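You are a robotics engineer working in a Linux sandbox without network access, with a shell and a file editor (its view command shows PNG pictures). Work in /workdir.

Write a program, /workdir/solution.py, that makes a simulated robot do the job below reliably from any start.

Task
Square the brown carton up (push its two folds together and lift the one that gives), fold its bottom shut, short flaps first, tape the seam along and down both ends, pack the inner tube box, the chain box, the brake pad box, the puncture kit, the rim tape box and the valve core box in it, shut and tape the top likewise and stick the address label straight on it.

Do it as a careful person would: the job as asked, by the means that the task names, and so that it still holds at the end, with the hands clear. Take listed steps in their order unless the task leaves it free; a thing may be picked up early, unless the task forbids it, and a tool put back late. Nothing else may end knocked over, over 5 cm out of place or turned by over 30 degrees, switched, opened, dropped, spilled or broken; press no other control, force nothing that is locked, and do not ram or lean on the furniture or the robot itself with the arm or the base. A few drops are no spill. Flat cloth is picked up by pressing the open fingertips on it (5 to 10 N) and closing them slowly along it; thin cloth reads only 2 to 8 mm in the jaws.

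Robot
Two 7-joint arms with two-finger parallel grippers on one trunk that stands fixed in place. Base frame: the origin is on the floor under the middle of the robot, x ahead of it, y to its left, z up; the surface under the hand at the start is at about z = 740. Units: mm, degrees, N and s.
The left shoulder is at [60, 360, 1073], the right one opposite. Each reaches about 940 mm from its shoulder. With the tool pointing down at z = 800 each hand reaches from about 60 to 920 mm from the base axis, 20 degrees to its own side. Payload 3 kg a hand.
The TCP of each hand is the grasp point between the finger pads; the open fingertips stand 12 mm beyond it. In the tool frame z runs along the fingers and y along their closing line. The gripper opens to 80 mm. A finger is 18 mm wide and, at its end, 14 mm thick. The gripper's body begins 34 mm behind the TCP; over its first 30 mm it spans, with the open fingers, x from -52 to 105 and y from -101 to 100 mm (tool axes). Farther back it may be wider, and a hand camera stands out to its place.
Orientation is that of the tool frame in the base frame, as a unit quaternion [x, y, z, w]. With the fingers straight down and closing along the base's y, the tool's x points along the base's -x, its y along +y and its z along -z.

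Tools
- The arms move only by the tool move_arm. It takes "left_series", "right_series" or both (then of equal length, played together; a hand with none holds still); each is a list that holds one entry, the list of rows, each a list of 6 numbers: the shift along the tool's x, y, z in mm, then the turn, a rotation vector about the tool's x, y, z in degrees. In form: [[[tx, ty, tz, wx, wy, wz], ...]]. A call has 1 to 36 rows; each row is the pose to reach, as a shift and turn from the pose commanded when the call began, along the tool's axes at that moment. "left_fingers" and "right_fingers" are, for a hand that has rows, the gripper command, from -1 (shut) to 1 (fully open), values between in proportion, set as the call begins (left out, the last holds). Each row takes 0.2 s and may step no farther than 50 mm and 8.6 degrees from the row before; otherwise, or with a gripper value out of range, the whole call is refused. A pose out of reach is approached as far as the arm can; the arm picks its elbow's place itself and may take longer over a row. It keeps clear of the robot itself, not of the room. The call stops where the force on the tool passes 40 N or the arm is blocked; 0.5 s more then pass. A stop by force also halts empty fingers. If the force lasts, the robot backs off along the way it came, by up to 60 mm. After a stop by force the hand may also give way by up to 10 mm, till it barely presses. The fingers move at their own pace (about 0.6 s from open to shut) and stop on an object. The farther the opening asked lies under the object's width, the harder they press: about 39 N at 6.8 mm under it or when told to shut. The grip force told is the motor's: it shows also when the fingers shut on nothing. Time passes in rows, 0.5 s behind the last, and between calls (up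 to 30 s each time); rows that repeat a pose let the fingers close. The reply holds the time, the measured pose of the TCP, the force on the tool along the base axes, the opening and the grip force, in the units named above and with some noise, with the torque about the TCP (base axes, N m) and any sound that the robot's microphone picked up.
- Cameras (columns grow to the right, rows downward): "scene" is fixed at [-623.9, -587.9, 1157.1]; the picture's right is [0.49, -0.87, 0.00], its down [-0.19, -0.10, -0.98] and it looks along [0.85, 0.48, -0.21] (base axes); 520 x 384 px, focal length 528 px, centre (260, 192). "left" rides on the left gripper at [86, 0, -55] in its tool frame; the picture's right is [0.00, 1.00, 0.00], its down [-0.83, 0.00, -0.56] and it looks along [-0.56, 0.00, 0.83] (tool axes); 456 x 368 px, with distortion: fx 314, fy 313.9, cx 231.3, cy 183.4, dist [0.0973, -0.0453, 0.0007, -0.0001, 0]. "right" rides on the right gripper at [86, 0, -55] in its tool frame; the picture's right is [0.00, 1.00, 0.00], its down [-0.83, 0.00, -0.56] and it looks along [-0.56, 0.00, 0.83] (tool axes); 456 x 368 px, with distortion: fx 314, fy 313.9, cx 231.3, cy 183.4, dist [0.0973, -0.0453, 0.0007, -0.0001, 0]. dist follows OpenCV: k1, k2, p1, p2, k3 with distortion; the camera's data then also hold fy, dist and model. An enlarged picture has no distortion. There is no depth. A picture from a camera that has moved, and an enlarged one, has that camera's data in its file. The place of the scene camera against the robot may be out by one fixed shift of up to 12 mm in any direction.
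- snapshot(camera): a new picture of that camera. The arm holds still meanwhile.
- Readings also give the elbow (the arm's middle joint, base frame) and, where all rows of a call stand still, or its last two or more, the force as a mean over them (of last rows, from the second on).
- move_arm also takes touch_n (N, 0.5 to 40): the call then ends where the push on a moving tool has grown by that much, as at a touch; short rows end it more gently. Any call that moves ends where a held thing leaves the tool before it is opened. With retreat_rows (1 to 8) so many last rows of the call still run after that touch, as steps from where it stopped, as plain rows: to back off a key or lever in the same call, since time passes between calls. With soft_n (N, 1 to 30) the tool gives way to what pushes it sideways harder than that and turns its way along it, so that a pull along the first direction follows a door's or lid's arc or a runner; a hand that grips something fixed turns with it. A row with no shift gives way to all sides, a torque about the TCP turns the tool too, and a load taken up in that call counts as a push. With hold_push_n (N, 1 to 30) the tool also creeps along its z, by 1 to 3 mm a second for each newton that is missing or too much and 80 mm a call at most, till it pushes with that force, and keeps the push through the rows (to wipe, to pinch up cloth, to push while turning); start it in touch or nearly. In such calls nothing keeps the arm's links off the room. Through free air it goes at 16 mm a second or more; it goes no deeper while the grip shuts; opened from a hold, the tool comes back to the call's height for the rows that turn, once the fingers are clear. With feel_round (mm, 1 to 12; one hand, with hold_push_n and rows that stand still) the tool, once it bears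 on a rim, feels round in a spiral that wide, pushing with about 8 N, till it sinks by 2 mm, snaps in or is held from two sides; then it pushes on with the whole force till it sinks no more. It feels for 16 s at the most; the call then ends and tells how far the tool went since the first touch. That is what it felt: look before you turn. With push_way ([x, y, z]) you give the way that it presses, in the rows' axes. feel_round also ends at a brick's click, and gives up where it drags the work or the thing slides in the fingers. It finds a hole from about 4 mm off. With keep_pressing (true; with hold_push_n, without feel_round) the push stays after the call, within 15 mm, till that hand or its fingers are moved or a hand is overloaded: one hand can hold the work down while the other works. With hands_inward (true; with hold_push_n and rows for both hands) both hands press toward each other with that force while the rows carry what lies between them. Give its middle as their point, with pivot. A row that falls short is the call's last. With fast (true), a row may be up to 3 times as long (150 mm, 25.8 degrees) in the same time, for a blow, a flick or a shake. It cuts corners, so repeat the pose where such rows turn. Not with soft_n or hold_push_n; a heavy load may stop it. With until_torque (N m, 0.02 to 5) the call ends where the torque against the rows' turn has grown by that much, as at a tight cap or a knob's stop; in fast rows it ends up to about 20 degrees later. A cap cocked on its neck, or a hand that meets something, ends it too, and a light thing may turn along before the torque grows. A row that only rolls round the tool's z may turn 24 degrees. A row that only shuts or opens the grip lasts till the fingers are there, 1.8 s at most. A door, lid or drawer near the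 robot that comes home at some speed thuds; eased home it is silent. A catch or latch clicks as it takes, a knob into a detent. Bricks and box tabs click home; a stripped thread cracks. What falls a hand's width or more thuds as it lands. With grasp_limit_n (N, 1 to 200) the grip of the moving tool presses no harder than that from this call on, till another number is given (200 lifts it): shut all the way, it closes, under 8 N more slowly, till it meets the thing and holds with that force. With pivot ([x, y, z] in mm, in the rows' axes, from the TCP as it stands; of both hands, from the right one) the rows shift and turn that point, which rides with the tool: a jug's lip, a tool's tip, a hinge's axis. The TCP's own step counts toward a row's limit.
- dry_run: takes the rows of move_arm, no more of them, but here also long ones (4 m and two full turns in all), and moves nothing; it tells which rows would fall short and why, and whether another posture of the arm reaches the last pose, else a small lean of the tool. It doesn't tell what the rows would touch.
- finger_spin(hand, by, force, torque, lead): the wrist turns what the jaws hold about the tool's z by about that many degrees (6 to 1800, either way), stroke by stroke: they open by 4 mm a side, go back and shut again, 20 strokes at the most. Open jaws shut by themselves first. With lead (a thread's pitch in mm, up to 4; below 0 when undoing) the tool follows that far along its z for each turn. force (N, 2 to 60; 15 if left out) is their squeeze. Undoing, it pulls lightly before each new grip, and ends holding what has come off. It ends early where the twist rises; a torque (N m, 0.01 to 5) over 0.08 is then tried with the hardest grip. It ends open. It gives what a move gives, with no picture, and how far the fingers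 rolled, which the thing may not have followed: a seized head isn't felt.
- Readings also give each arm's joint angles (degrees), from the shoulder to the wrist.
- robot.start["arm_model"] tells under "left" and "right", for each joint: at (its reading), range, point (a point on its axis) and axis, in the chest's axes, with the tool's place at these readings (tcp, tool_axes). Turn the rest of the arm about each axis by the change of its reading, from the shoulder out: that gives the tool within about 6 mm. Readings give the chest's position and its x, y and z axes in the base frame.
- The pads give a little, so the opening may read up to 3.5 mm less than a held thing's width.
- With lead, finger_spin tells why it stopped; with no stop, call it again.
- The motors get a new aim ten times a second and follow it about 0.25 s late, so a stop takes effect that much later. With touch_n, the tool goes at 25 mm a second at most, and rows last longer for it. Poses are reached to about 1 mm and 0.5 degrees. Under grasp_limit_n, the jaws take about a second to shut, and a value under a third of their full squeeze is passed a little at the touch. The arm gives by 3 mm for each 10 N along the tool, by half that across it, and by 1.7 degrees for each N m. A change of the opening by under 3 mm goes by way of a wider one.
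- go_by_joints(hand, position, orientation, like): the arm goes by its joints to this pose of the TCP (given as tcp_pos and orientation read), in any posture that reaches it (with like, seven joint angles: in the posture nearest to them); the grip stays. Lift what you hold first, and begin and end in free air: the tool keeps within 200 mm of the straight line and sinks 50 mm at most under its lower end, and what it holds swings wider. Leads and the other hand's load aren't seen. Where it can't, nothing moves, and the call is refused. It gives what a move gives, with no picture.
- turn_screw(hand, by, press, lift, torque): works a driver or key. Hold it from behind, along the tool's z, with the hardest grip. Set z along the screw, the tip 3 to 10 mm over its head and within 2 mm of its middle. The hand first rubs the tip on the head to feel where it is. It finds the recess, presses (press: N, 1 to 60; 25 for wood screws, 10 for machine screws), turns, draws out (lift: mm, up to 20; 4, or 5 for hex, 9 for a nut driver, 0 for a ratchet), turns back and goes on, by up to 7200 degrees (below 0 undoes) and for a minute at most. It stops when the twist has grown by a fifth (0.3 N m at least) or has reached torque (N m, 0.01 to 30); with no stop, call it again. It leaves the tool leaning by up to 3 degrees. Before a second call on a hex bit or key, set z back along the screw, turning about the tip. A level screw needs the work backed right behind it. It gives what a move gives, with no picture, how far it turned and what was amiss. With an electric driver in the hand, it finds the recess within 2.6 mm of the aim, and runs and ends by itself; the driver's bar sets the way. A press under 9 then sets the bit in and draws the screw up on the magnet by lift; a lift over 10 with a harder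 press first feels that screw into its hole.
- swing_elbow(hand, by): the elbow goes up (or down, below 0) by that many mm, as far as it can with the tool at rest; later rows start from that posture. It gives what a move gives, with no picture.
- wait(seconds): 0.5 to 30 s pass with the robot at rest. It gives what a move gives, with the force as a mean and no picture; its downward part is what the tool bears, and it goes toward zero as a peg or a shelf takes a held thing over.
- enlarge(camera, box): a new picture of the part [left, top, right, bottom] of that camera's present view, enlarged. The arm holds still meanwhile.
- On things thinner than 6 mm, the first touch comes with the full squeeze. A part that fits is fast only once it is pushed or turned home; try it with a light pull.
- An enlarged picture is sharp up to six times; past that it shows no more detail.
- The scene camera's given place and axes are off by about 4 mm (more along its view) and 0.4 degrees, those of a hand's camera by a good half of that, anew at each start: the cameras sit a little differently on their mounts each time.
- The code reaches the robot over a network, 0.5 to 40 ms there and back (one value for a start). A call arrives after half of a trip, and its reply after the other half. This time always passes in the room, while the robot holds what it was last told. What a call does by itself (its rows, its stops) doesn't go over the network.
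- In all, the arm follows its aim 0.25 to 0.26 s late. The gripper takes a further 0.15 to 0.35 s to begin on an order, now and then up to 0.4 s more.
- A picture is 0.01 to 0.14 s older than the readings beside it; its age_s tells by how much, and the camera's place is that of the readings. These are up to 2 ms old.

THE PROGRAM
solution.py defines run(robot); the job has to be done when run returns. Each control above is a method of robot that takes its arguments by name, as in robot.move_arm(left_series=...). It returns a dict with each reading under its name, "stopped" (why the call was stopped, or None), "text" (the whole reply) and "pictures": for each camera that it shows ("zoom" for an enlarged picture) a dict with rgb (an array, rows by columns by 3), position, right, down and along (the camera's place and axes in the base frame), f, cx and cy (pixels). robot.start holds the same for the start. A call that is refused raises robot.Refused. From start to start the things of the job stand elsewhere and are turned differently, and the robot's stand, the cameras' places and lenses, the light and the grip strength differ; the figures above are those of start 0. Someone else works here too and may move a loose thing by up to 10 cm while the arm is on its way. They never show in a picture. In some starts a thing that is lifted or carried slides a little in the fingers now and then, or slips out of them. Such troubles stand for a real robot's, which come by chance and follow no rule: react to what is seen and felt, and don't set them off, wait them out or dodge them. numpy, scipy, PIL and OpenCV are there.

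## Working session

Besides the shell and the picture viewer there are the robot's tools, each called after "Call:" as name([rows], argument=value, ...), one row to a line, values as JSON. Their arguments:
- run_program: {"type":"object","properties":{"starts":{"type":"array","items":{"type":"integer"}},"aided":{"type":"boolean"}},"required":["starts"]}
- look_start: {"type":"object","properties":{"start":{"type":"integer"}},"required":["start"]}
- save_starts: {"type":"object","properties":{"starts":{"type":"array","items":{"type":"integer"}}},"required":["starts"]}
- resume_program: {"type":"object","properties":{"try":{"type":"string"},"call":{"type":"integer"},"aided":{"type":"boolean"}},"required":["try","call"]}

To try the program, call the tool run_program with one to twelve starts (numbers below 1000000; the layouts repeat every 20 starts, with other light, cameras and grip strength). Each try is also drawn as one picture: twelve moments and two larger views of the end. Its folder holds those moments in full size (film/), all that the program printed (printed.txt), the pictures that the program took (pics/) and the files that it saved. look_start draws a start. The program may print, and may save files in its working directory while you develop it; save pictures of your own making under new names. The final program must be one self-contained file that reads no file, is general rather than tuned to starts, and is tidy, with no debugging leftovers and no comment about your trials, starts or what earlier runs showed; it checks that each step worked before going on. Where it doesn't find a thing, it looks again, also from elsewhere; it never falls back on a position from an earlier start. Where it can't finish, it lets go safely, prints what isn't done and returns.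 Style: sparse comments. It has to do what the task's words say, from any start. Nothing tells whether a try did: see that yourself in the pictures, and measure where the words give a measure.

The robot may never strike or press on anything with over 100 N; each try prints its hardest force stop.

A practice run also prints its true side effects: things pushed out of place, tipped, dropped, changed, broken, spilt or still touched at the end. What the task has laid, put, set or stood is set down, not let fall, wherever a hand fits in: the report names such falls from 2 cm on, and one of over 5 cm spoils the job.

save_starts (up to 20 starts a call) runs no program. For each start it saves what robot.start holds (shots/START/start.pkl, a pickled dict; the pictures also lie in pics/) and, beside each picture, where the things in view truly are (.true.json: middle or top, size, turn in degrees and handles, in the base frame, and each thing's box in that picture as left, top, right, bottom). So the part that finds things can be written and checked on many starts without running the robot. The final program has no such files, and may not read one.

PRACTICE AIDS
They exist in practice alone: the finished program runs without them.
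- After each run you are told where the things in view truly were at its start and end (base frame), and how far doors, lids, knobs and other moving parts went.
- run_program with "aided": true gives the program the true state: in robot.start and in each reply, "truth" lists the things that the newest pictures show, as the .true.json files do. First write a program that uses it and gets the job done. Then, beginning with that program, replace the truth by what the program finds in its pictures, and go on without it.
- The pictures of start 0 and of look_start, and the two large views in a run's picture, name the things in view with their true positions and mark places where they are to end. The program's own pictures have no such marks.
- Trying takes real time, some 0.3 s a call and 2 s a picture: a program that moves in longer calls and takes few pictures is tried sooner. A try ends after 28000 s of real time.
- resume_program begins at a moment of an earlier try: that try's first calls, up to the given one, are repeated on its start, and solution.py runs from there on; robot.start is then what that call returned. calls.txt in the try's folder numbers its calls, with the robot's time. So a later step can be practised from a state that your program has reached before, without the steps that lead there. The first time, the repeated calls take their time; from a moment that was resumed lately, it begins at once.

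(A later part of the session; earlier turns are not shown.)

```bash
cd /workdir; cat src/a_geom.py src/b_arm.py
```

```text
"""Squares, packs, tapes and labels a carton with two arms, guided by the hand cameras."""
import contextlib
import functools
import itertools

import cv2
import numpy as np
from scipy.spatial.transform import Rotation

TABLE = 740.0
HANDS = ('left', 'right')
X, Y, Z = np.eye(3)
WRIST = -207 * Z


class Failed(Exception):
    """A step did not work; the text says what went wrong."""


class Short(Failed):
    """An arm does not reach a pose."""


class Dropped(Failed):
    """A thing has slipped out of the fingers."""


# ---------------------------------------------------------------- geometry
# A pose is a pair (position, rotation matrix); angles are in degrees.

def vec(*v):
    return np.array(v, float)


def unit(v):
    return v / np.linalg.norm(v)


def sin(a):
    return np.sin(np.radians(a))


def cos(a):
    return np.cos(np.radians(a))


def wrap(a, period=360):
    return (a + period / 2) % period - period / 2


def heading(a):
    return vec(cos(a), sin(a), 0)


def bearing(v):
    return np.degrees(np.arctan2(v[1], v[0]))


def skew(a):
    return np.array([[0, -a[2], a[1]], [a[2], 0, -a[0]], [-a[1], a[0], 0]])


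def rot(axis, a):
    k = skew(axis)
    return np.eye(3) + sin(a) * k + (1 - cos(a)) * k @ k


def angle(R):
    return np.degrees(np.arccos(np.clip((np.trace(R) - 1) / 2, -1, 1)))


def frame(z, x):
    z = unit(z)
    x = unit(x - z * (x @ z))
    return np.column_stack([x, skew(z) @ x, z])


def lean(out, a):
    """Tool pointing down with its camera toward `out` and its wrist leaning that way by `a`."""
    return frame(-Z * cos(a) - out * sin(a), out * cos(a) - Z * sin(a))


def spot(x, y, yaw, z=TABLE):
    return vec(x, y, z), rot(Z, yaw)


def mul(a, b):
    return a[0] + a[1] @ b[0], a[1] @ b[1]


def inv(a):
    return -a[1].T @ a[0], a[1].T


def apply(pose, points):
    return pose[0] + np.asarray(points, float) @ pose[1].T


def shift(pose, d):
    return pose[0] + d, pose[1]


def up(pose, d):
    return shift(pose, d * Z)


def at_height(pose, z):
    return up(pose, z - pose[0][2])


def is_near(a, b, distance, turn):
    return np.linalg.norm(a[0] - b[0]) < distance and angle(a[1].T @ b[1]) < turn


def between(a, b, k, about=(0, 0, 0)):
    """The pose at the share k of the way from a to b; its point `about` goes straight."""
    turn = Rotation.from_matrix(a[1].T @ b[1]).as_rotvec()
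    return touch((1 - k) * apply(a, about) + k * apply(b, about), a[1] @ Rotation.from_rotvec(k * turn).as_matrix(), about)


def paces(a, b, step, turn):
    return int(max(np.linalg.norm(b[0] - a[0]) / step, angle(a[1].T @ b[1]) / turn) + 0.999)


def rows_between(a, b, step, turn):
    n = paces(a, b, step, turn)
    return [between(a, b, (k + 1) / n) for k in range(n)]


def eased(a, b, n=12):
    """Hand poses from a to b that start and end slowly, the wrist going straight."""
    return [between(a, b, (1 - cos(180 * (k + 1) / n)) / 2, WRIST) for k in range(n)]


def touch(p, R, at=(0, 0, 12)):
    """The pose that puts the tool's point `at` on p."""
    return p - R @ vec(*at), R


def rest(R, y0, y1, p, n):
    """The pose in which the fingertips between tool y0 and y1 lie on the plane (p, n), over p."""
    tips = np.array([(x, y, 12) for x in (-9, 9) for y in (y0, y1)]) @ R.T
    mid = tips.mean(0)
    return p - mid + n * (mid @ n - (tips @ n).min()), R


def block(xs, ys, zs):
    return np.array(list(itertools.product(xs, ys, zs)), float)


def disc(x, y, r, zs):
    return np.array([(x + r * cos(a), y + r * sin(a), z) for a in range(0, 360, 15) for z in zs])


DOWN = lean(-X, 0)


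# ---------------------------------------------------------------- arms and room

def solid(pose, xs, ys, zs, radius=0):
    """A box in the frame `pose`, widened in x and y by `radius` with round corners."""
    low, high = np.array([xs, ys, zs], float).T
    return mul(pose, ((low + high) / 2, np.eye(3))), (high - low) / 2, radius


def clearance(points, solids):
    """The least distance from the points to the solids, negative inside, 60 at most."""
    least = 60.0
    for (centre, R), half, radius in solids:
        q = np.abs((points - centre) @ R) - half
        q = q[(q < least + radius).all(1)]
        if len(q):
            flat = np.hypot(*np.maximum(q[:, :2], 0).T) + np.minimum(q[:, :2].max(1), 0) - radius
            d = np.hypot(np.maximum(flat, 0), np.maximum(q[:, 2], 0)) + np.minimum(np.maximum(flat, q[:, 2]), 0)
            least = min(least, d.min())
    return least


def crowding(points, solids, want=15):
    return max(0.0, want - clearance(points, solids)) ** 2 * 45 / want ** 2


def wire(corners, step=11):
    """Points along all lines between the corners."""
    lines = [np.linspace(a, b, int(np.linalg.norm(a - b) / step) + 2) for a, b in itertools.combinations(corners, 2)]
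    points = np.vstack(lines)
    return points[np.unique(np.round(points / step), axis=0, return_index=True)[1]]


HAND_PARTS = (np.vstack([block((-22, 22), (-101, 101), (-34,)), block((-30, 30), (-101, 101), (-64, -98))]),
              block((-52, -30), (-22, 22), (-38, -78)),
              np.vstack([block((x,), (-15, 15), (z,)) for x, z in ((89, -51), (105, -64), (70, -58), (90, -85), (30, -73))]),
              disc(0, 0, 50, (-105, -150, -200))[::2])
HAND_POINTS = np.vstack([*HAND_PARTS, *(wire(part, 14) for part in HAND_PARTS[:3])])


def hand_points(pose, gap):
    fingers = [(x, s * (gap / 2 + y), z) for s in (1, -1) for x in (-9, 0, 9)
               for y, z in ((0, 12), (14, 12), (15, 0), (19, -11), (24, -22))]
    return apply(pose, np.vstack([HAND_POINTS, fingers]))


def choose(options, troubles):
    """Of (cost, option) pairs, the total and option with the least cost plus the sum of troubles(option)."""
    best = np.inf, None
    for cost, option in sorted(options, key=lambda pair: pair[0]):
        if cost >= best[0]:
            break
        for more in troubles(option):
            cost += more
            if cost >= best[0]:
                break
        else:
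            best = cost, option
    return best


class Arm:
    """The kinematics of one arm, for many poses at once."""

    def __init__(self, start, hand):
        model, chest = start['arm_model'][hand], vec(*start['chest position'])
        self.at = vec(*model['at'])
        self.low, self.high = np.array(model['range'], float).T
        self.points = np.array(model['point']) + chest
        self.axes = np.array([unit(vec(*a)) for a in model['axis']])
        tool = np.array(model['tool_axes'], float)
        self.tool = vec(*model['tcp']) + chest, frame(tool[2], tool[0])
        self.shoulder, self.sense = self.points[0], np.sign(self.axes[0][2])

    def forward(self, q):
        R, t, points, axes = np.tile(np.eye(3), (len(q), 1, 1)), np.zeros((len(q), 3)), [], []
        for point, axis, a in zip(self.points, self.axes, (q - self.at).T):
            points.append(R @ point + t)
            axes.append(R @ axis)
            R = R @ rot(axis, a[:, None, None])
            t = points[-1] - R @ point
        return R @ self.tool[0] + t, R @ self.tool[1], np.stack(points, 1), np.stack(axes, 1)

    def leeway(self, pose):
        """The least and the most that the pose may move ahead for the wrist to be at a handy distance from the shoulder."""
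        x, y, z = apply(pose, WRIST) - self.shoulder
        return np.sqrt(np.maximum(vec(330, 770) ** 2 - y ** 2 - z ** 2, 0)) - x

    def split(self, pose):
        """The pose as the arm's bearing, a tilt from the vertical and a twist within the last joint's range."""
        z = pose[1][:, 2]
        towards = bearing(apply(pose, WRIST) - self.shoulder)
        tilt = vec(z[1], -z[0], 0) / np.sinc(np.arccos(np.clip(-z[2], -1, 1)) / np.pi)
        twist = bearing(Rotation.from_rotvec(-tilt).apply(-pose[1][:, 0]))
        middle = towards + 45 * self.sense
        return towards, tilt, middle + wrap(twist - middle)

    def descend(self, poses, seeds, aside=None, steps=22, bend=20):
        """Joint angles for the poses by the least change from the seeds, as the robot itself picks them, and their strain.

        The strain is zero with room to spare; it grows near a joint's end and where the wrist is bent by less than `bend`.
        aside: how far the elbow is to stand to the left of its highest place."""
        q = np.clip(np.array(seeds, float), self.low + 1, self.high - 1)
        goal, turn = np.array([p for p, _ in poses]), np.array([R for _, R in poses])
        for _ in range(steps):
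            p, R, points, axes = self.forward(q)
            error = np.hstack([(goal - p) / 300, Rotation.from_matrix(turn @ R.transpose(0, 2, 1)).as_rotvec()])
            J = np.concatenate([np.cross(axes, p[:, None] - points) / 300, axes], 2)
            miss = 300 * np.linalg.norm(error, axis=1)
            if aside is not None:
                left = np.cross(Z, points[:, 5] - self.shoulder)
                left /= 900 * np.linalg.norm(left, axis=1, keepdims=True)
                J = np.dstack([J, np.cross(axes, points[:, 3:4] - points) @ left[..., None] * (np.arange(7) < 3)[:, None]])
                error = np.column_stack([error, np.divide(aside, 900) - ((points[:, 3] - self.shoulder) * left).sum(1)])
            step = (J @ np.linalg.solve(J.transpose(0, 2, 1) @ J + 1e-3 * np.eye(J.shape[2]), error[..., None]))[..., 0]
            step *= 0.35 / np.maximum(np.abs(step).max(1, keepdims=True), 0.35)
            q = np.clip(q + np.degrees(step), self.low + 1, self.high - 1)
        bent = np.hypot(np.maximum(q[:, 5] * cos(q[:, 4]), 0), q[:, 5] * sin(q[:, 4])) if aside is not None else np.abs(q[:, 5])
        spare = np.column_stack([q - self.low, self.high - q, (q[:, 3] - 35) / 2, 172 - q[:, 3], 10 + (bent - bend) / 2]).min(1)
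        return q, np.maximum(10 - spare, 0) ** 2 / 3 + 8 * np.maximum(miss - 1.5, 0)

    def postures(self, poses, aside=0):
        return self.descend(poses, [(self.sense * b, 0, 0, 120, 0, 60, self.sense * (b - t)) for b, _, t in map(self.split, poses)], aside)

    def solve(self, poses):
        """Joint angles and strain for each pose, with the elbow up where that will do and else swung aside."""
        q, strain = self.postures(poses)
        for aside in (-110, 110):
            hard = np.flatnonzero(strain > 8)
            if len(hard):
                other, more = self.descend([poses[i] for i in hard], q[hard], aside)
                better = more + 8 < strain[hard]
                q[hard[better]], strain[hard[better]] = other[better], more[better] + 8
        return q, strain

    def follow(self, q, poses):
        """The worst strain on the way through the poses, for each of the postures q at the first one."""
        worst = np.zeros(len(q))
        for a, b in zip(poses, poses[1:]):
            for pose in rows_between(a, b, 40, 7):
                before, (q, strain) = q, self.descend([pose] * len(q), q, steps=4, bend=10)
                # A shoulder that has to swing round fast pulls the hand off its path.
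                worst = np.maximum(worst, strain + np.maximum(np.abs(q - before)[:, 0] - 9, 0) ** 2 / 2)
        return worst

    def strain(self, poses):
        return self.solve(poses)[1]


class Robot:
    """Moves the hands along poses in the base frame and takes pictures."""

    def __init__(self, robot):
        self.robot, self.reply = robot, robot.start
        self.arm = {h: Arm(robot.start, h) for h in HANDS}
        self.aim = {h: self.pose(h) for h in HANDS}
        self.above = TABLE + 130
        self.stuck = set()

    def pose(self, hand):
        return vec(*self.reply[hand + '_tcp_pos']), Rotation.from_quat(self.reply[hand + '_orientation']).as_matrix()

    def force(self, hand):
        return vec(*self.reply[hand + '_ft_force'])

    def gap(self, hand):
        return self.reply[hand + '_finger_gap']

    def heard(self, sound):
        return any(sound in line for line in self.reply['text'].splitlines() if line.startswith('heard'))

    def series(self, hand, poses):
        local = [mul(inv(self.aim[hand]), pose) for pose in poses]
        return [[np.r_[p, Rotation.from_matrix(R).as_rotvec(degrees=True)].tolist() for p, R in local]]

    def settle(self, hand):
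        """Takes the hand's aim from where it stands, allowing for how the arm gives under load."""
        (p, R), force = self.pose(hand), self.force(hand)
        self.aim[hand] = p - R @ (R.T @ force * (0.15, 0.15, 0.3)) * (np.linalg.norm(force) > 2), R

    def move(self, left=None, right=None, gaps=None, step=40, turn=7.5, hold=0, **options):
        """Moves the hands together through a pose or a list of poses.

        gaps: the opening of both moving hands, or a dict by hand."""
        ways = {h: w if isinstance(w, list) else [w] for h, w in zip(HANDS, (left, right)) if w is not None}
        if not isinstance(gaps, dict):
            gaps = {} if gaps is None else dict.fromkeys(ways, gaps)
        ways = {h: [self.aim[h]] + ways.get(h, [self.aim[h]]) for h in {**ways, **gaps}}
        rows = {h: [] for h in ways}
        for i in range(max(map(len, ways.values())) - 1):
            legs = {h: (w[min(i, len(w) - 1)], w[min(i + 1, len(w) - 1)]) for h, w in ways.items()}
            n = max(paces(a, b, step, turn) for a, b in legs.values()) or int(i == 0)
            for h, (a, b) in legs.items():
                rows[h] += [between(a, b, (k + 1) / n) for k in range(n)]
        rows = {h: r + r[-1:] * hold for h, r in rows.items()}
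        while any(rows.values()):
            n = min([k for h, r in rows.items() for k, (_, R) in enumerate(r) if angle(self.aim[h][1].T @ R) > 170] + [36])
            call = {h + '_fingers': float(np.clip(gap / 40 - 1, -1, 1)) for h, gap in gaps.items()}
            for h, r in rows.items():
                call[h + '_series'] = self.series(h, r[:n])
                self.aim[h], rows[h] = r[:n][-1], r[n:]
            self.reply = self.robot.move_arm(**call, **options)
            short = [h for h in rows if np.linalg.norm(self.pose(h)[0] - self.aim[h][0]) > 14
                     or angle(self.pose(h)[1].T @ self.aim[h][1]) > 6]
            if self.reply['stopped'] or short:
                for h in HANDS if self.reply['stopped'] else short:
                    self.settle(h)
                if not self.reply['stopped']:
                    self.stuck.update(short)
                    raise Short(f'the {short[0]} hand fell short of a pose')
                if 'touch_n' in options and 'left the tool' not in self.reply['stopped']:
                    return
                self.check()

    def check(self):
        if self.reply['stopped']:
            raise (Dropped if 'left the tool' in self.reply['stopped'] else Failed)(self.reply['stopped'])

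    def go(self, hand, pose, seed=None):
        """Goes to a pose by the joints, into the posture that the arm's model picks or the one nearest to a seed."""
        q = (self.arm[hand].solve([pose]) if seed is None else self.arm[hand].descend([pose], [seed]))[0][0]
        try:
            self.reply = self.robot.go_by_joints(hand=hand, position=pose[0].tolist(), like=q.tolist(),
                                                 orientation=Rotation.from_matrix(pose[1]).as_quat().tolist())
        except self.robot.Refused as refusal:
            raise Short(str(refusal))
        self.settle(hand)
        self.stuck.discard(hand)
        self.check()

    def unwind(self, hand):
        """Undoes the twist that an upper arm gathers over many moves."""
        if abs(self.reply[hand + '_joint angles'][2]) > 20:
            with contextlib.suppress(Short):
                self.go(hand, self.aim[hand])

    def lifted(self, pose, more=0):
        return up(pose, max(0, self.above + more - hand_points(pose, 80)[:, 2].min()))

    def prepare(self, hand, poses):
        """Swings the elbow beforehand, in free air, if the arm would come near its limits on the way through the poses."""
        arm, over = self.arm[hand], self.lifted(self.aim[hand], 30)
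        asides = vec(0, -50, 50, -100, 100, -160, 160)
        present = arm.follow([self.reply[hand + '_joint angles']], [self.aim[hand], *poses])[0] + 50 * (hand in self.stuck)
        if present > 5:
            q = arm.postures([over] * len(asides), asides)[0]
            costs = arm.follow(q, [over, *poses]) + np.abs(asides) / 50 + 3
            if costs.min() < present:
                with contextlib.suppress(Short):
                    self.move(**{hand: over})
                    self.go(hand, over, q[costs.argmin()])

    def routes(self, goals):
        """By hand, poses on the way to its goal that keep every part of it over the level `above`."""
        ways = {}
        for hand, goal in goals.items():
            ends = [np.r_[pose[0], tilt, twist] for pose in (self.aim[hand], goal) for _, tilt, twist in [self.arm[hand].split(pose)]]
            ways[hand] = [self.lifted((v[:3], Rotation.from_rotvec(v[3:6]).as_matrix() @ rot(Z, v[6]) @ DOWN))
                          for v in np.linspace(*ends, 4)]
        if len(ways) == 2 and max(angle(way[0][1].T @ way[-1][1]) for way in ways.values()) > 20:
            # The hands turn only while they are well apart.
            apart = [(apply(a, -70 * Z) - apply(b, -70 * Z)) * (1, 1, 0) for a, b in zip(*ways.values())]
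            push = [unit(d) * max(0, 320 - np.linalg.norm(d)) / 2 for d in apart]
            ways = {hand: [way[0], *(shift(pose, side * d) for pose, d in zip(way, push)), way[-1]]
                    for (hand, way), side in zip(ways.items(), (1, -1))}
        for k in range(1, len(ways[hand]) - 1):
            least, most = np.array([self.arm[hand].leeway(way[k]) for hand, way in ways.items()]).T
            ahead = max(least.max(), min(0, most.min()))
            for way in ways.values():
                way[k] = shift(way[k], ahead * X)
        return ways

    def travel(self, left=None, right=None, gaps=None, then=None):
        """Moves the hands through free air: up, across and down.

        then: by hand, poses that have to be reached afterwards."""
        goals = {hand: goal for hand, goal in zip(HANDS, (left, right)) if goal is not None}
        for hand in goals:
            self.settle(hand)
        if any(np.hypot(*(goal[0] - self.aim[hand][0])[:2]) > 25 or angle(self.aim[hand][1].T @ goal[1]) > 10
               for hand, goal in goals.items()):
            ways = self.routes(goals)
            try:
                self.move(**ways, gaps=gaps, step=48, turn=8.4)
            except Short:
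                for hand, way in ways.items():
                    self.go(hand, up(way[-2], 60), self.arm[hand].solve(way[-1:])[0][0])
                self.move(**{hand: way[-1] for hand, way in ways.items()}, gaps=gaps)
            gaps = None
        for hand, poses in (then or {}).items():
            self.prepare(hand, [goals[hand], *poses])
        if gaps is not None or any(np.linalg.norm(goal[0] - self.aim[hand][0]) > 0.5 for hand, goal in goals.items()):
            self.move(**goals, gaps=gaps)

    def look(self, hand):
        picture = self.robot.snapshot(camera=hand)['pictures'][hand]
        other = HANDS[hand == 'left']
        tool, gap = self.pose(other), self.gap(other)
        hidden = [apply(tool, part * 1.1) for part in (*HAND_PARTS, block((-12, 12), (-gap / 2 - 20, gap / 2 + 20), (-34, 14)))]
        return View(picture, self.pose(hand), self.gap(hand), hidden)
```

```bash
cd /workdir; (python3 dev/h.py > tmp/h3.txt 2>&1 &) ; cat src/c_vision.py src/d_things.py
```

```text
# ---------------------------------------------------------------- vision

CAMERA_AT = vec(86, 0, -55)
CAMERA_ALONG = unit(vec(-0.5614, 0, 0.8275))
MAT_TINT = vec(-0.12, -0.11)
CARD_TINT = vec(0.31, -0.18)


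def camera_pose(target, side, tilt, distance):
    """The hand pose that looks at `target` from the direction `side`, `tilt` off the vertical."""
    along = -Z * cos(tilt) - side * sin(tilt)
    down = Z * -sin(tilt) + side * cos(tilt)
    world = np.column_stack([np.cross(-down, along), -down, along])
    R = world @ np.column_stack([Y, np.cross(CAMERA_ALONG, Y), CAMERA_ALONG]).T
    return target - along * distance - R @ CAMERA_AT, R


def ramp(v, low, high):
    return np.clip((v - low) / (high - low), 0, 1).astype(np.float32)


def fill(shape, outlines):
    mask = np.zeros(shape, np.uint8)
    for points in outlines:
        points = np.round(np.clip(points, -2e4, 2e4) * 16).astype(np.int32)
        cv2.fillConvexPoly(mask, cv2.convexHull(points), 1, shift=4)
    return mask


def sample(image, uv, border=0.0):
    uv = np.clip(uv, -9999, 9999).astype(np.float32)
    return cv2.remap(image, uv[..., 0], uv[..., 1], cv2.INTER_LINEAR,
                     borderMode=cv2.BORDER_CONSTANT, borderValue=border)


class View:
    """A picture without distortion, with its colours taken relative to the bench mat."""

    def __init__(self, picture, tool, gap, hidden=()):
        self.K = np.array([[picture['f'], 0, picture['cx']],
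                           [0, picture.get('fy', picture['f']), picture['cy']], [0, 0, 1]])
        self.eye = vec(*picture['position'])
        self.axes = np.column_stack([picture['right'], picture['down'], picture['along']])
        dist = vec(*picture.get('dist', [0] * 5))
        self.rgb = cv2.undistort(np.ascontiguousarray(picture['rgb']), self.K, dist)
        self.shape = self.rgb.shape[:2]
        fingers = [apply(tool, block((-14, 13), (s * (gap / 2 - 2), s * (gap / 2 + 24)), (-34, 14)))
                   for s in (1, -1)]
        inside = cv2.undistort(np.full(self.shape, 255, np.uint8), self.K, dist) > 250
        self.valid = (inside & (self.mask(fingers + list(hidden)) == 0)).astype(np.float32)

        log = np.log(cv2.GaussianBlur(self.rgb.astype(np.float32), (0, 0), 0.7) + 6)
        tint = log[..., [0, 2]] - log[..., 1:2]
        light = log.mean(2)
        grey = self.mask([apply(tool, block((-4, 8), (s * (gap / 2 + 4), s * (gap / 2 + 12)), (-25, 6)))
                          for s in (1, -1)])
        mat = np.median(tint[grey > 0], 0) + MAT_TINT
        for radius in (0.09, 0.07, 0.05, 0.05):
            is_mat = (np.linalg.norm(tint - mat, axis=2) < radius) & (self.valid > 0)
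            if is_mat.sum() > 2000:
                mat = np.median(tint[is_mat], 0)
        tint[np.median(self.rgb, 2) > 247] = mat - MAT_TINT
        self.red, self.blue = np.moveaxis((tint - mat).astype(np.float32), 2, 0)
        light -= np.median(light[is_mat] if is_mat.any() else light)
        weight = is_mat.astype(np.float32)
        self.light = light - cv2.blur(light * weight, (91, 91)) / (cv2.blur(weight, (91, 91)) + 0.02)

    def project(self, points):
        q = (points - self.eye) @ self.axes
        return q[..., :2] / np.maximum(q[..., 2:], 5) * self.K.diagonal()[:2] + self.K[:2, 2]

    def mask(self, parts):
        return fill(self.shape, [self.project(p) for p in parts
                                 if ((p - self.eye) @ self.axes[:, 2]).min() > 5])

    def onto(self, points, z):
        """Where the rays through these points meet the level z."""
        d = points - self.eye
        return self.eye + d * (z - self.eye[2]) / np.minimum(d[..., 2:], -1)

    def values(self, image, points):
        """The image's values at those of the points that are in sight."""
        uv = self.project(np.asarray(points, float))[None]
        return sample(image, uv)[sample(self.valid, uv) > 0.99]

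    def hues(self):
        r, b = self.red, self.blue
        return {'blue': ramp(b - r, 0.1, 0.25) * ramp(b, 0.1, 0.2),
                'red': ramp(r + b, 0.3, 0.45) * ramp(r - b, 0.15, 0.3),
                'green': ramp(-r, 0.05, 0.12) * ramp(-b, 0.03, 0.08),
                'yellow': ramp(-b - r, 0.1, 0.25) * ramp(r, 0.05, 0.12)}

    def card(self):
        along = (self.red * CARD_TINT[0] + self.blue * CARD_TINT[1]) / (CARD_TINT @ CARD_TINT)
        across = np.abs(self.red * CARD_TINT[1] - self.blue * CARD_TINT[0]) / np.linalg.norm(CARD_TINT)
        return ramp(along, 0.25, 0.8) * ramp(across / np.maximum(along, 1), 0.22, 0.14)

    def thing(self):
        return np.maximum(ramp(np.hypot(self.red, self.blue), 0.05, 0.13), ramp(self.light, 0.25, 0.4))

    def grey(self):
        return ramp(np.hypot(self.red + MAT_TINT[0], self.blue + MAT_TINT[1]), 0.13, 0.07)

    def white(self):
        return self.grey * ramp(self.light, 0.15, 0.4)


def search(view, score, model, guess, yaws, radius, ring=14, count=1):
    """The best places (contrast, x, y, yaw) for the outline of model((x, y, yaw)) near a guess."""
    parts = model((*guess, yaws[0]))
    z = np.mean([p[:, 2].mean() for p in parts])
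    extent = min(np.linalg.norm(view.onto(np.vstack(parts), z)[:, :2] - guess, axis=1).max(), 500)
    step = np.clip(extent / 25, 3.5, 8)
    half = int((extent + 2 * ring) / step)
    n = half + int(radius / step)
    a, b = np.meshgrid(*[np.arange(-n, n + 1) * step] * 2)
    uv = view.project(np.dstack([a + guess[0], b + guess[1], np.full_like(a, z)]))
    plan = sample((score - 0.5) * view.valid, uv)
    kernel = cv2.getStructuringElement(cv2.MORPH_ELLIPSE, (2 * round(ring / step) + 1,) * 2)
    maps = []
    for yaw in yaws:
        outlines = [(view.onto(p, z)[:, :2] - guess) / step + half for p in model((*guess, yaw))]
        inner = fill((2 * half + 1,) * 2, outlines).astype(np.float32)
        outer = cv2.dilate(inner, kernel) - inner
        maps.append(cv2.matchTemplate(plan, inner / inner.sum() - outer / outer.sum(), cv2.TM_CCORR))
    best, which = np.max(maps, 0), np.argmax(maps, 0)
    found = []
    for _ in range(count):
        i, j = np.unravel_index(best.argmax(), best.shape)
        found.append((best[i, j], guess[0] + (j - n + half) * step, guess[1] + (i - n + half) * step,
                      yaws[which[i, j]]))
        best[max(i - 11, 0):i + 12, max(j - 11, 0):j + 12] = -1
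    return found


def outline_points(view, parts):
    """Points on the outline of convex parts, as (corner, next corner, share, pixel, outward normal)."""
    uv = view.project(np.vstack(parts))
    first, second, share, start = [], [], [], 0
    for part in parts:
        hull = start + cv2.convexHull(uv[start:start + len(part)].astype(np.float32), returnPoints=False).ravel()
        for a, b in zip(hull, np.roll(hull, -1)):
            n = int(min(np.linalg.norm(uv[b] - uv[a]) / 4 + 0.3, 150))
            first += [a] * n
            second += [b] * n
            share += [(k + 0.5) / n for k in range(n)]
        start += len(part)
    first, second, share = np.array(first, int), np.array(second, int), np.array(share)[:, None]
    edge = uv[second] - uv[first]
    normal = edge[:, ::-1] * (1, -1) / np.linalg.norm(edge, axis=1, keepdims=True)
    pixel = uv[first] + share * edge
    covered = view.mask(parts).astype(np.float32)
    keep = np.ones(len(pixel), bool)
    for d in (-3, 2, 5) if len(pixel) else ():
        probe = (pixel + d * normal)[None]
        keep &= (sample(view.valid, probe)[0] > 0.99) & ((d < 0) | (sample(covered, probe)[0] < 0.5))
    return first[keep], second[keep], share[keep], pixel[keep], normal[keep]


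def fit(sights, guess, spread, reaches=(14, 10, 7, 5, 4, 3, 3)):
    """Moves the outline of model(p) onto the score's edges, for each (view, score, model) in sights.

    Returns p and the share of the visible outline that lies on an edge. Blur may swell the outline evenly."""
    p = np.array(guess, float)
    prior = 1 / np.square([*spread, 0.7])
    nudges = np.diag(np.minimum(spread, 5) / 5)
    for reach in reaches:
        offsets = np.arange(-reach - 2.75, reach + 3, 0.5)
        where = offsets[6:-5] - 0.25
        shapes, J, gaps, strength = {}, [], [], []
        for view, score, model in sights:
            if model not in shapes:
                shapes[model] = model(p), np.array([np.vstack(model(p + e)) for e in nudges])
            parts, nudged = shapes[model]
            first, second, share, pixel, normal = outline_points(view, parts)
            if not len(pixel):
                continue
            line = pixel[:, None] + offsets[:, None] * normal[:, None]
            total = np.pad(np.cumsum(sample(score, line), 1), ((0, 0), (1, 0)))
            drop = (2 * total[:, 6:-6] - total[:, :-12] - total[:, 12:]) / 6
            drop *= sample(view.valid, line)[:, 11:] > 0.99
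            k = np.argmax(drop * (1 - 0.35 * (where / reach) ** 2), 1)
            gaps.append(where[k])
            strength.append(drop[np.arange(len(k)), k])
            moved = (view.project(nudged) - view.project(np.vstack(parts))) / nudges.diagonal()[:, None, None]
            J.append(((moved[:, first] * (1 - share) + moved[:, second] * share) * normal).sum(2).T)
        if not J:
            return p, 0.0
        gaps, strength = np.concatenate(gaps), np.concatenate(strength)
        J = np.column_stack([np.vstack(J), np.ones(len(gaps))])
        move, pull = np.zeros(len(prior)), prior * np.append(guess - p, 0.7)
        for scale in (reach, reach / 2, reach / 3):
            w = 0.2 * ramp(strength, 0.2, 0.5) / (1 + ((gaps - J @ move) / scale) ** 2) ** 2
            move = np.linalg.solve(J.T @ (J * w[:, None]) + np.diag(prior), J.T @ (w * gaps) + pull)
        p += move[:-1]
    return p, np.sum((np.abs(gaps - J @ move) < 2.5) & (strength > 0.3)) / max(len(gaps), 25)


def find(views, scorer, model, yaws, near=None, radius=330, ring=14, count=1):
    """Candidates (merit, (x, y, yaw)) for a rigid thing, near a place or anywhere in the views."""
    sights = [(view, scorer(view), model) for view in views]
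    rough = []
    for view, score, _ in sights:
        guess = view.onto(view.eye + view.axes[:, 2], TABLE)[:2] if near is None else vec(*near[:2])
        rough += [(*hit, view, score) for hit in search(view, score, model, guess, yaws, radius, ring, count)]
    found = []
    for _, x, y, _, view, score in sorted(rough, key=lambda hit: -hit[0])[:2 * count + 1]:
        contrast, *p = search(view, score, model, vec(x, y), yaws, 30, ring)[0]
        p, share = fit(sights, p, (15, 15, 10), (8, 6, 4, 3, 3))
        found.append((share * min(1, contrast / 0.55), p))
    return sorted(found, key=lambda hit: -hit[0])


# ---------------------------------------------------------------- the things of the job

GOODS = {  # size (long, wide, high) and hue, in the order of packing
    'puncture kit': ((75, 40, 22), 'green'),
    'rim tape box': ((50, 50, 24), 'yellow'),
    'valve core box': ((50, 34, 24), None),
    'brake pad box': ((78, 36, 30), 'red'),
    'inner tube box': ((115, 50, 42), 'blue'),
    'chain box': ((95, 55, 28), None),
}
LABEL_Z = TABLE + 75
GUN_Z = TABLE + 30
RIM_BOTTOM_UP, RIM_UPRIGHT = 177, 101
HINGE = {'long': (Y, 75, 0, 76, 3.5), 'short': (X, 110, -4, 72, 1)}  # outward, offset, drop, length, face


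def rigid(*parts, z=TABLE):
    return lambda p: [apply(spot(*p[:3], z), part) for part in parts]


# The flat carton's origin is the middle of its lower long wall; x runs toward the top flaps.
flat_model = rigid(np.vstack([block((-127, 127), (-259,), (4, 12)), block((-127, 127), (-42,), (12,))]),
                   block((-127, 127), (-108, 108), (0, 3.5)),
                   np.vstack([block((-122, 122), (108,), (3, 7)), block((-122, 122), (-40,), (12,))]))
# The gun's origin is its roller; only the red handle and hub are modelled.
GUN_RED = block((-294, -163), (19.5, 41), (-13, 13)), disc(-105, 57, 37, (24,))
gun_model = rigid(*GUN_RED, z=GUN_Z)
LABEL = block((-57, 57), (-38, 38), (0,))
leaflet_model = rigid(np.vstack([block((0,), (-210, 210), (0,)), block((80,), (-210, 210), (110,))]))


def box_model(size):
    return rigid(block((-size[0] / 2, size[0] / 2), (-size[1] / 2, size[1] / 2), (0, size[2])))


def box_score(hue):
    def score(view):
        other = [v for name, v in view.hues.items() if name != hue] + [view.card * (hue not in ('yellow', 'red'))]
        return view.thing * (1 - cv2.medianBlur(np.max(other, 0), 5))
    return score


def red_score(view):
    return view.hues['red']


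def flap_frame(kind, side, rim, a):
    """Hinge point, outward, along the flap and out of its outer face, for a flap folded inward by a."""
    axis, offset, drop = HINGE[kind][:3]
    out = side * axis
    return out * offset + (rim + drop) * Z, out, Z * cos(a) - out * sin(a), out * cos(a) + Z * sin(a)


FLAPS = (('short', 1), ('short', -1), ('long', 1), ('long', -1))


def carton_model(rim):
    """The standing carton for p = (x, y, yaw, shear, the four angles of its upper FLAPS); x runs along the seam."""
    def model(p):
        parts = [block((-113.5, 113.5), (-78.5, 78.5), (1, rim - 1))]
        for (kind, side), a in zip(FLAPS, p[4:]):
            hinge, out, along, face = flap_frame(kind, side, rim, a)
            half = 108 if kind == 'long' else 73
            parts.append(hinge + block((-half, half), (0, HINGE[kind][3]), (0, 3.5)) @ [skew(Z) @ out, along, face])
        shear = np.array([[1, 0, 0], [sin(p[3]), 1, 0], [0, 0, 1]])
        return [apply(spot(*p[:3]), part @ shear) for part in parts]
    return model


def tube_model(p):
    """The squared carton lying on its long wall, for p = (x, y, yaw, shear)."""
    ends = [(s * 113.5 + z * sin(p[3]), z * cos(p[3])) for s in (1, -1) for z in (0, 157)]
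    return [apply(spot(*p[:3]), [(x, y, z) for x in (-125, 125) for y, z in ends])]


def find_box(views, name, free, near=None, tumbled=False):
    """A box on the bench as (x, y, yaw, long, wide, high), among the places that `free` accepts, or None."""
    (a, b, c), hue = GOODS[name]
    best = 0.6, None
    for bias, size in ((1, (a, b, c)), (0.93, (a, c, b)), (0.87, (b, c, a)))[:3 if tumbled else 1]:
        model = box_model(size)
        for merit, p in find(views, box_score(hue), model, np.arange(0, 180, 12.), near, 330 if near is None else 240, 9, 3):
            if hue:
                inside = [(v.hues[hue], v.mask(model(p)) * v.valid > 0) for v in views]
                merit *= 0.72 + 0.28 * ramp(max(h[m].sum() / max(m.sum(), 300) for h, m in inside), 0, 0.3)
            if merit * bias > best[0] and free(p):
                best = merit * bias, vec(*p, *size)
    return best[1]


def find_flat(views, near=None):
    """The place of the flat carton; the slit between its upper flaps tells the two ends apart."""
    merit, p = find(views, lambda v: v.card, flat_model, np.arange(0, 180, 6.), near)[0]
    turned = vec(*apply(spot(*p), (0, -150, 0))[:2], p[2] - 180)

    def slit(q):
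        lines = [[v.values(v.light, apply(spot(*q), block((-110, -90, -70, 70, 90, 110), (y,), (12,))))
                  for y in range(-47, -32)] for v in views]
        return min([np.ptp([np.mean(s) for s in line]) * -1 for line in lines if min(map(len, line)) > 2] + [0])
    p, share = fit([(v, v.card, flat_model) for v in views], min(p, turned, key=slit), (9, 9, 5), (6, 4, 3))
    return p if min(merit, share) > 0.45 else None


def find_sheared(views, model, near):
    """The place and shear at which the model of a carton with yielding corners matches best."""
    merit = 0
    for shear in (0, 24, -24):
        more, q = find(views, lambda v: v.card, lambda q: model((*q, shear)), near[2] + np.arange(-24, 25, 6.), near, 130)[0]
        if more > merit + 0.1 or not shear:
            merit, p = more, vec(*q, shear)
        if merit > 0.7:
            break
    return p


def find_tube(views, near):
    """The place and shear of the squared carton lying on its side, or None."""
    p, share = fit([(v, v.card, tube_model) for v in views], find_sheared(views, tube_model, near), (15, 15, 10, 15))
    return p if share > 0.5 else None


def find_carton(views, rim, near, flaps):
    """The standing carton's p for carton_model, or None; a flap that does not show keeps its given angle."""
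    model = carton_model(rim)
    p = vec(*find_sheared(views, lambda q: model((*q, *flaps)), near), *flaps)
    sights = [(v, v.card, model) for v in views]
    gains = [(v, (v.card - 0.5) * v.valid) for v in views]

    def cover(q):
        return sum(gain[v.mask(model(q)) > 0].sum() for v, gain in gains)

    def refine(q):
        for _ in range(2):
            for k, expected in enumerate(flaps, 4):
                trials = [np.r_[q[:k], a, q[k + 1:]] for a in (expected, *range(-90, 91, 9))]
                q = max(trials, key=lambda trial: cover(trial) - 3 * abs(trial[k] - expected))
            q, share = fit(sights, q, (15, 15, 10, 4, 10, 10, 10, 10), (10, 7, 5, 4, 3, 3))
        return q, share
    guesses = [p] if np.linalg.norm(p[:2] - near[:2]) < 8 else [p, vec(*near, 0, *flaps)]
    p, share = max(map(refine, guesses), key=lambda pair: cover(pair[0]))
    return p if share > 0.5 else None


def find_gun(views, near=None):
    merit, p = find(views, red_score, gun_model, np.arange(-180, 180, 6.), near, 400 if near is None else 260)[0]
    return p if merit > 0.5 else None


def handle_edge(view, tool):
    """A point, in the tool's frame, on the upper edge of the held gun's handle; its width tells its distance."""
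    points, middle = [], int(view.K[0, 2])
    for row in range(170, 231, 5):
        red = view.hues['red'][row] > 0.5
        a, b = middle - np.argmin(red[middle::-1]), middle + np.argmin(red[middle:])
        ray = view.axes @ np.linalg.solve(view.K, ((a + b) / 2, row, 1))
        points.append(view.eye + ray * view.K[0, 0] * 22 / max(b - a - 1, 1))
    return apply(inv(tool), np.median(points, 0))


def find_label(views, near=None, z=LABEL_Z):
    radius = 330 if near is None else 100
    merit, p = find(views, lambda v: v.white, rigid(LABEL, z=z), np.arange(-90, 90, 8.), near, radius, count=2)[0]
    return vec(*p[:2], wrap(p[2], 180)) if merit > 0.6 else None


def find_leaflet(views, near):
    """The place of the foot of the slanting leaflet behind the work, or None."""
    hits = [search(v, (v.thing + v.grey) / 2, leaflet_model, near, np.arange(-25, 26, 5.), 200, 25)[0] for v in views]
    fits = [fit([(v, v.thing, leaflet_model) for v in views], (x, y, yaw + turn), (40, 60, 10), (24, 18, 12, 8, 5))
            for contrast, x, y, yaw in sorted(hits)[-3:] for turn in (-7, 0, 7) if contrast > 0.15]
    p, share = max(fits, key=lambda pair: pair[1], default=(None, 0))
    return p if share > 0.3 else None


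def find_edge(views):
    """How far ahead the bench begins."""
    xs, begins = np.arange(100., 600, 2), []
    for view in views:
        mat = (1 - view.thing) * view.valid
        for y in view.eye[1] + np.arange(-150, 151, 30):
            line = sample(mat, view.project(block(xs, (y,), (TABLE,)))[None])[0] > 0.7
            runs = np.flatnonzero(np.convolve(line, np.ones(8), 'valid') == 8)
            begins += list(xs[runs[:1]])
    return np.percentile(begins, 20)



def tape_contrast(views, carton, rim):
    """How much more orange than the card the middle is, at the worst place on the seam and the two ends."""
    def contrast(view, xs, zs):
        parts = [view.values(view.red - view.blue, apply(carton, block(xs, ys, zs)))
                 for ys in ((7, 10), (-7, -10), (-50, -42, 42, 50))]
        plus, minus, card = (np.median(part) if len(part) else np.inf for part in parts)
        return min(plus, minus) - card if max(plus, minus) < np.inf else 0
    tops = [max(contrast(view, (x - 4, x, x + 4), (rim + 3.5,)) for view in views) for x in range(-90, 91, 30)]
    ends = [contrast(view, (side * 113.5,), rim - vec(25, 28, 31)) for view, side in zip(views, (1, -1))]
    return min(tops + ends)
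```

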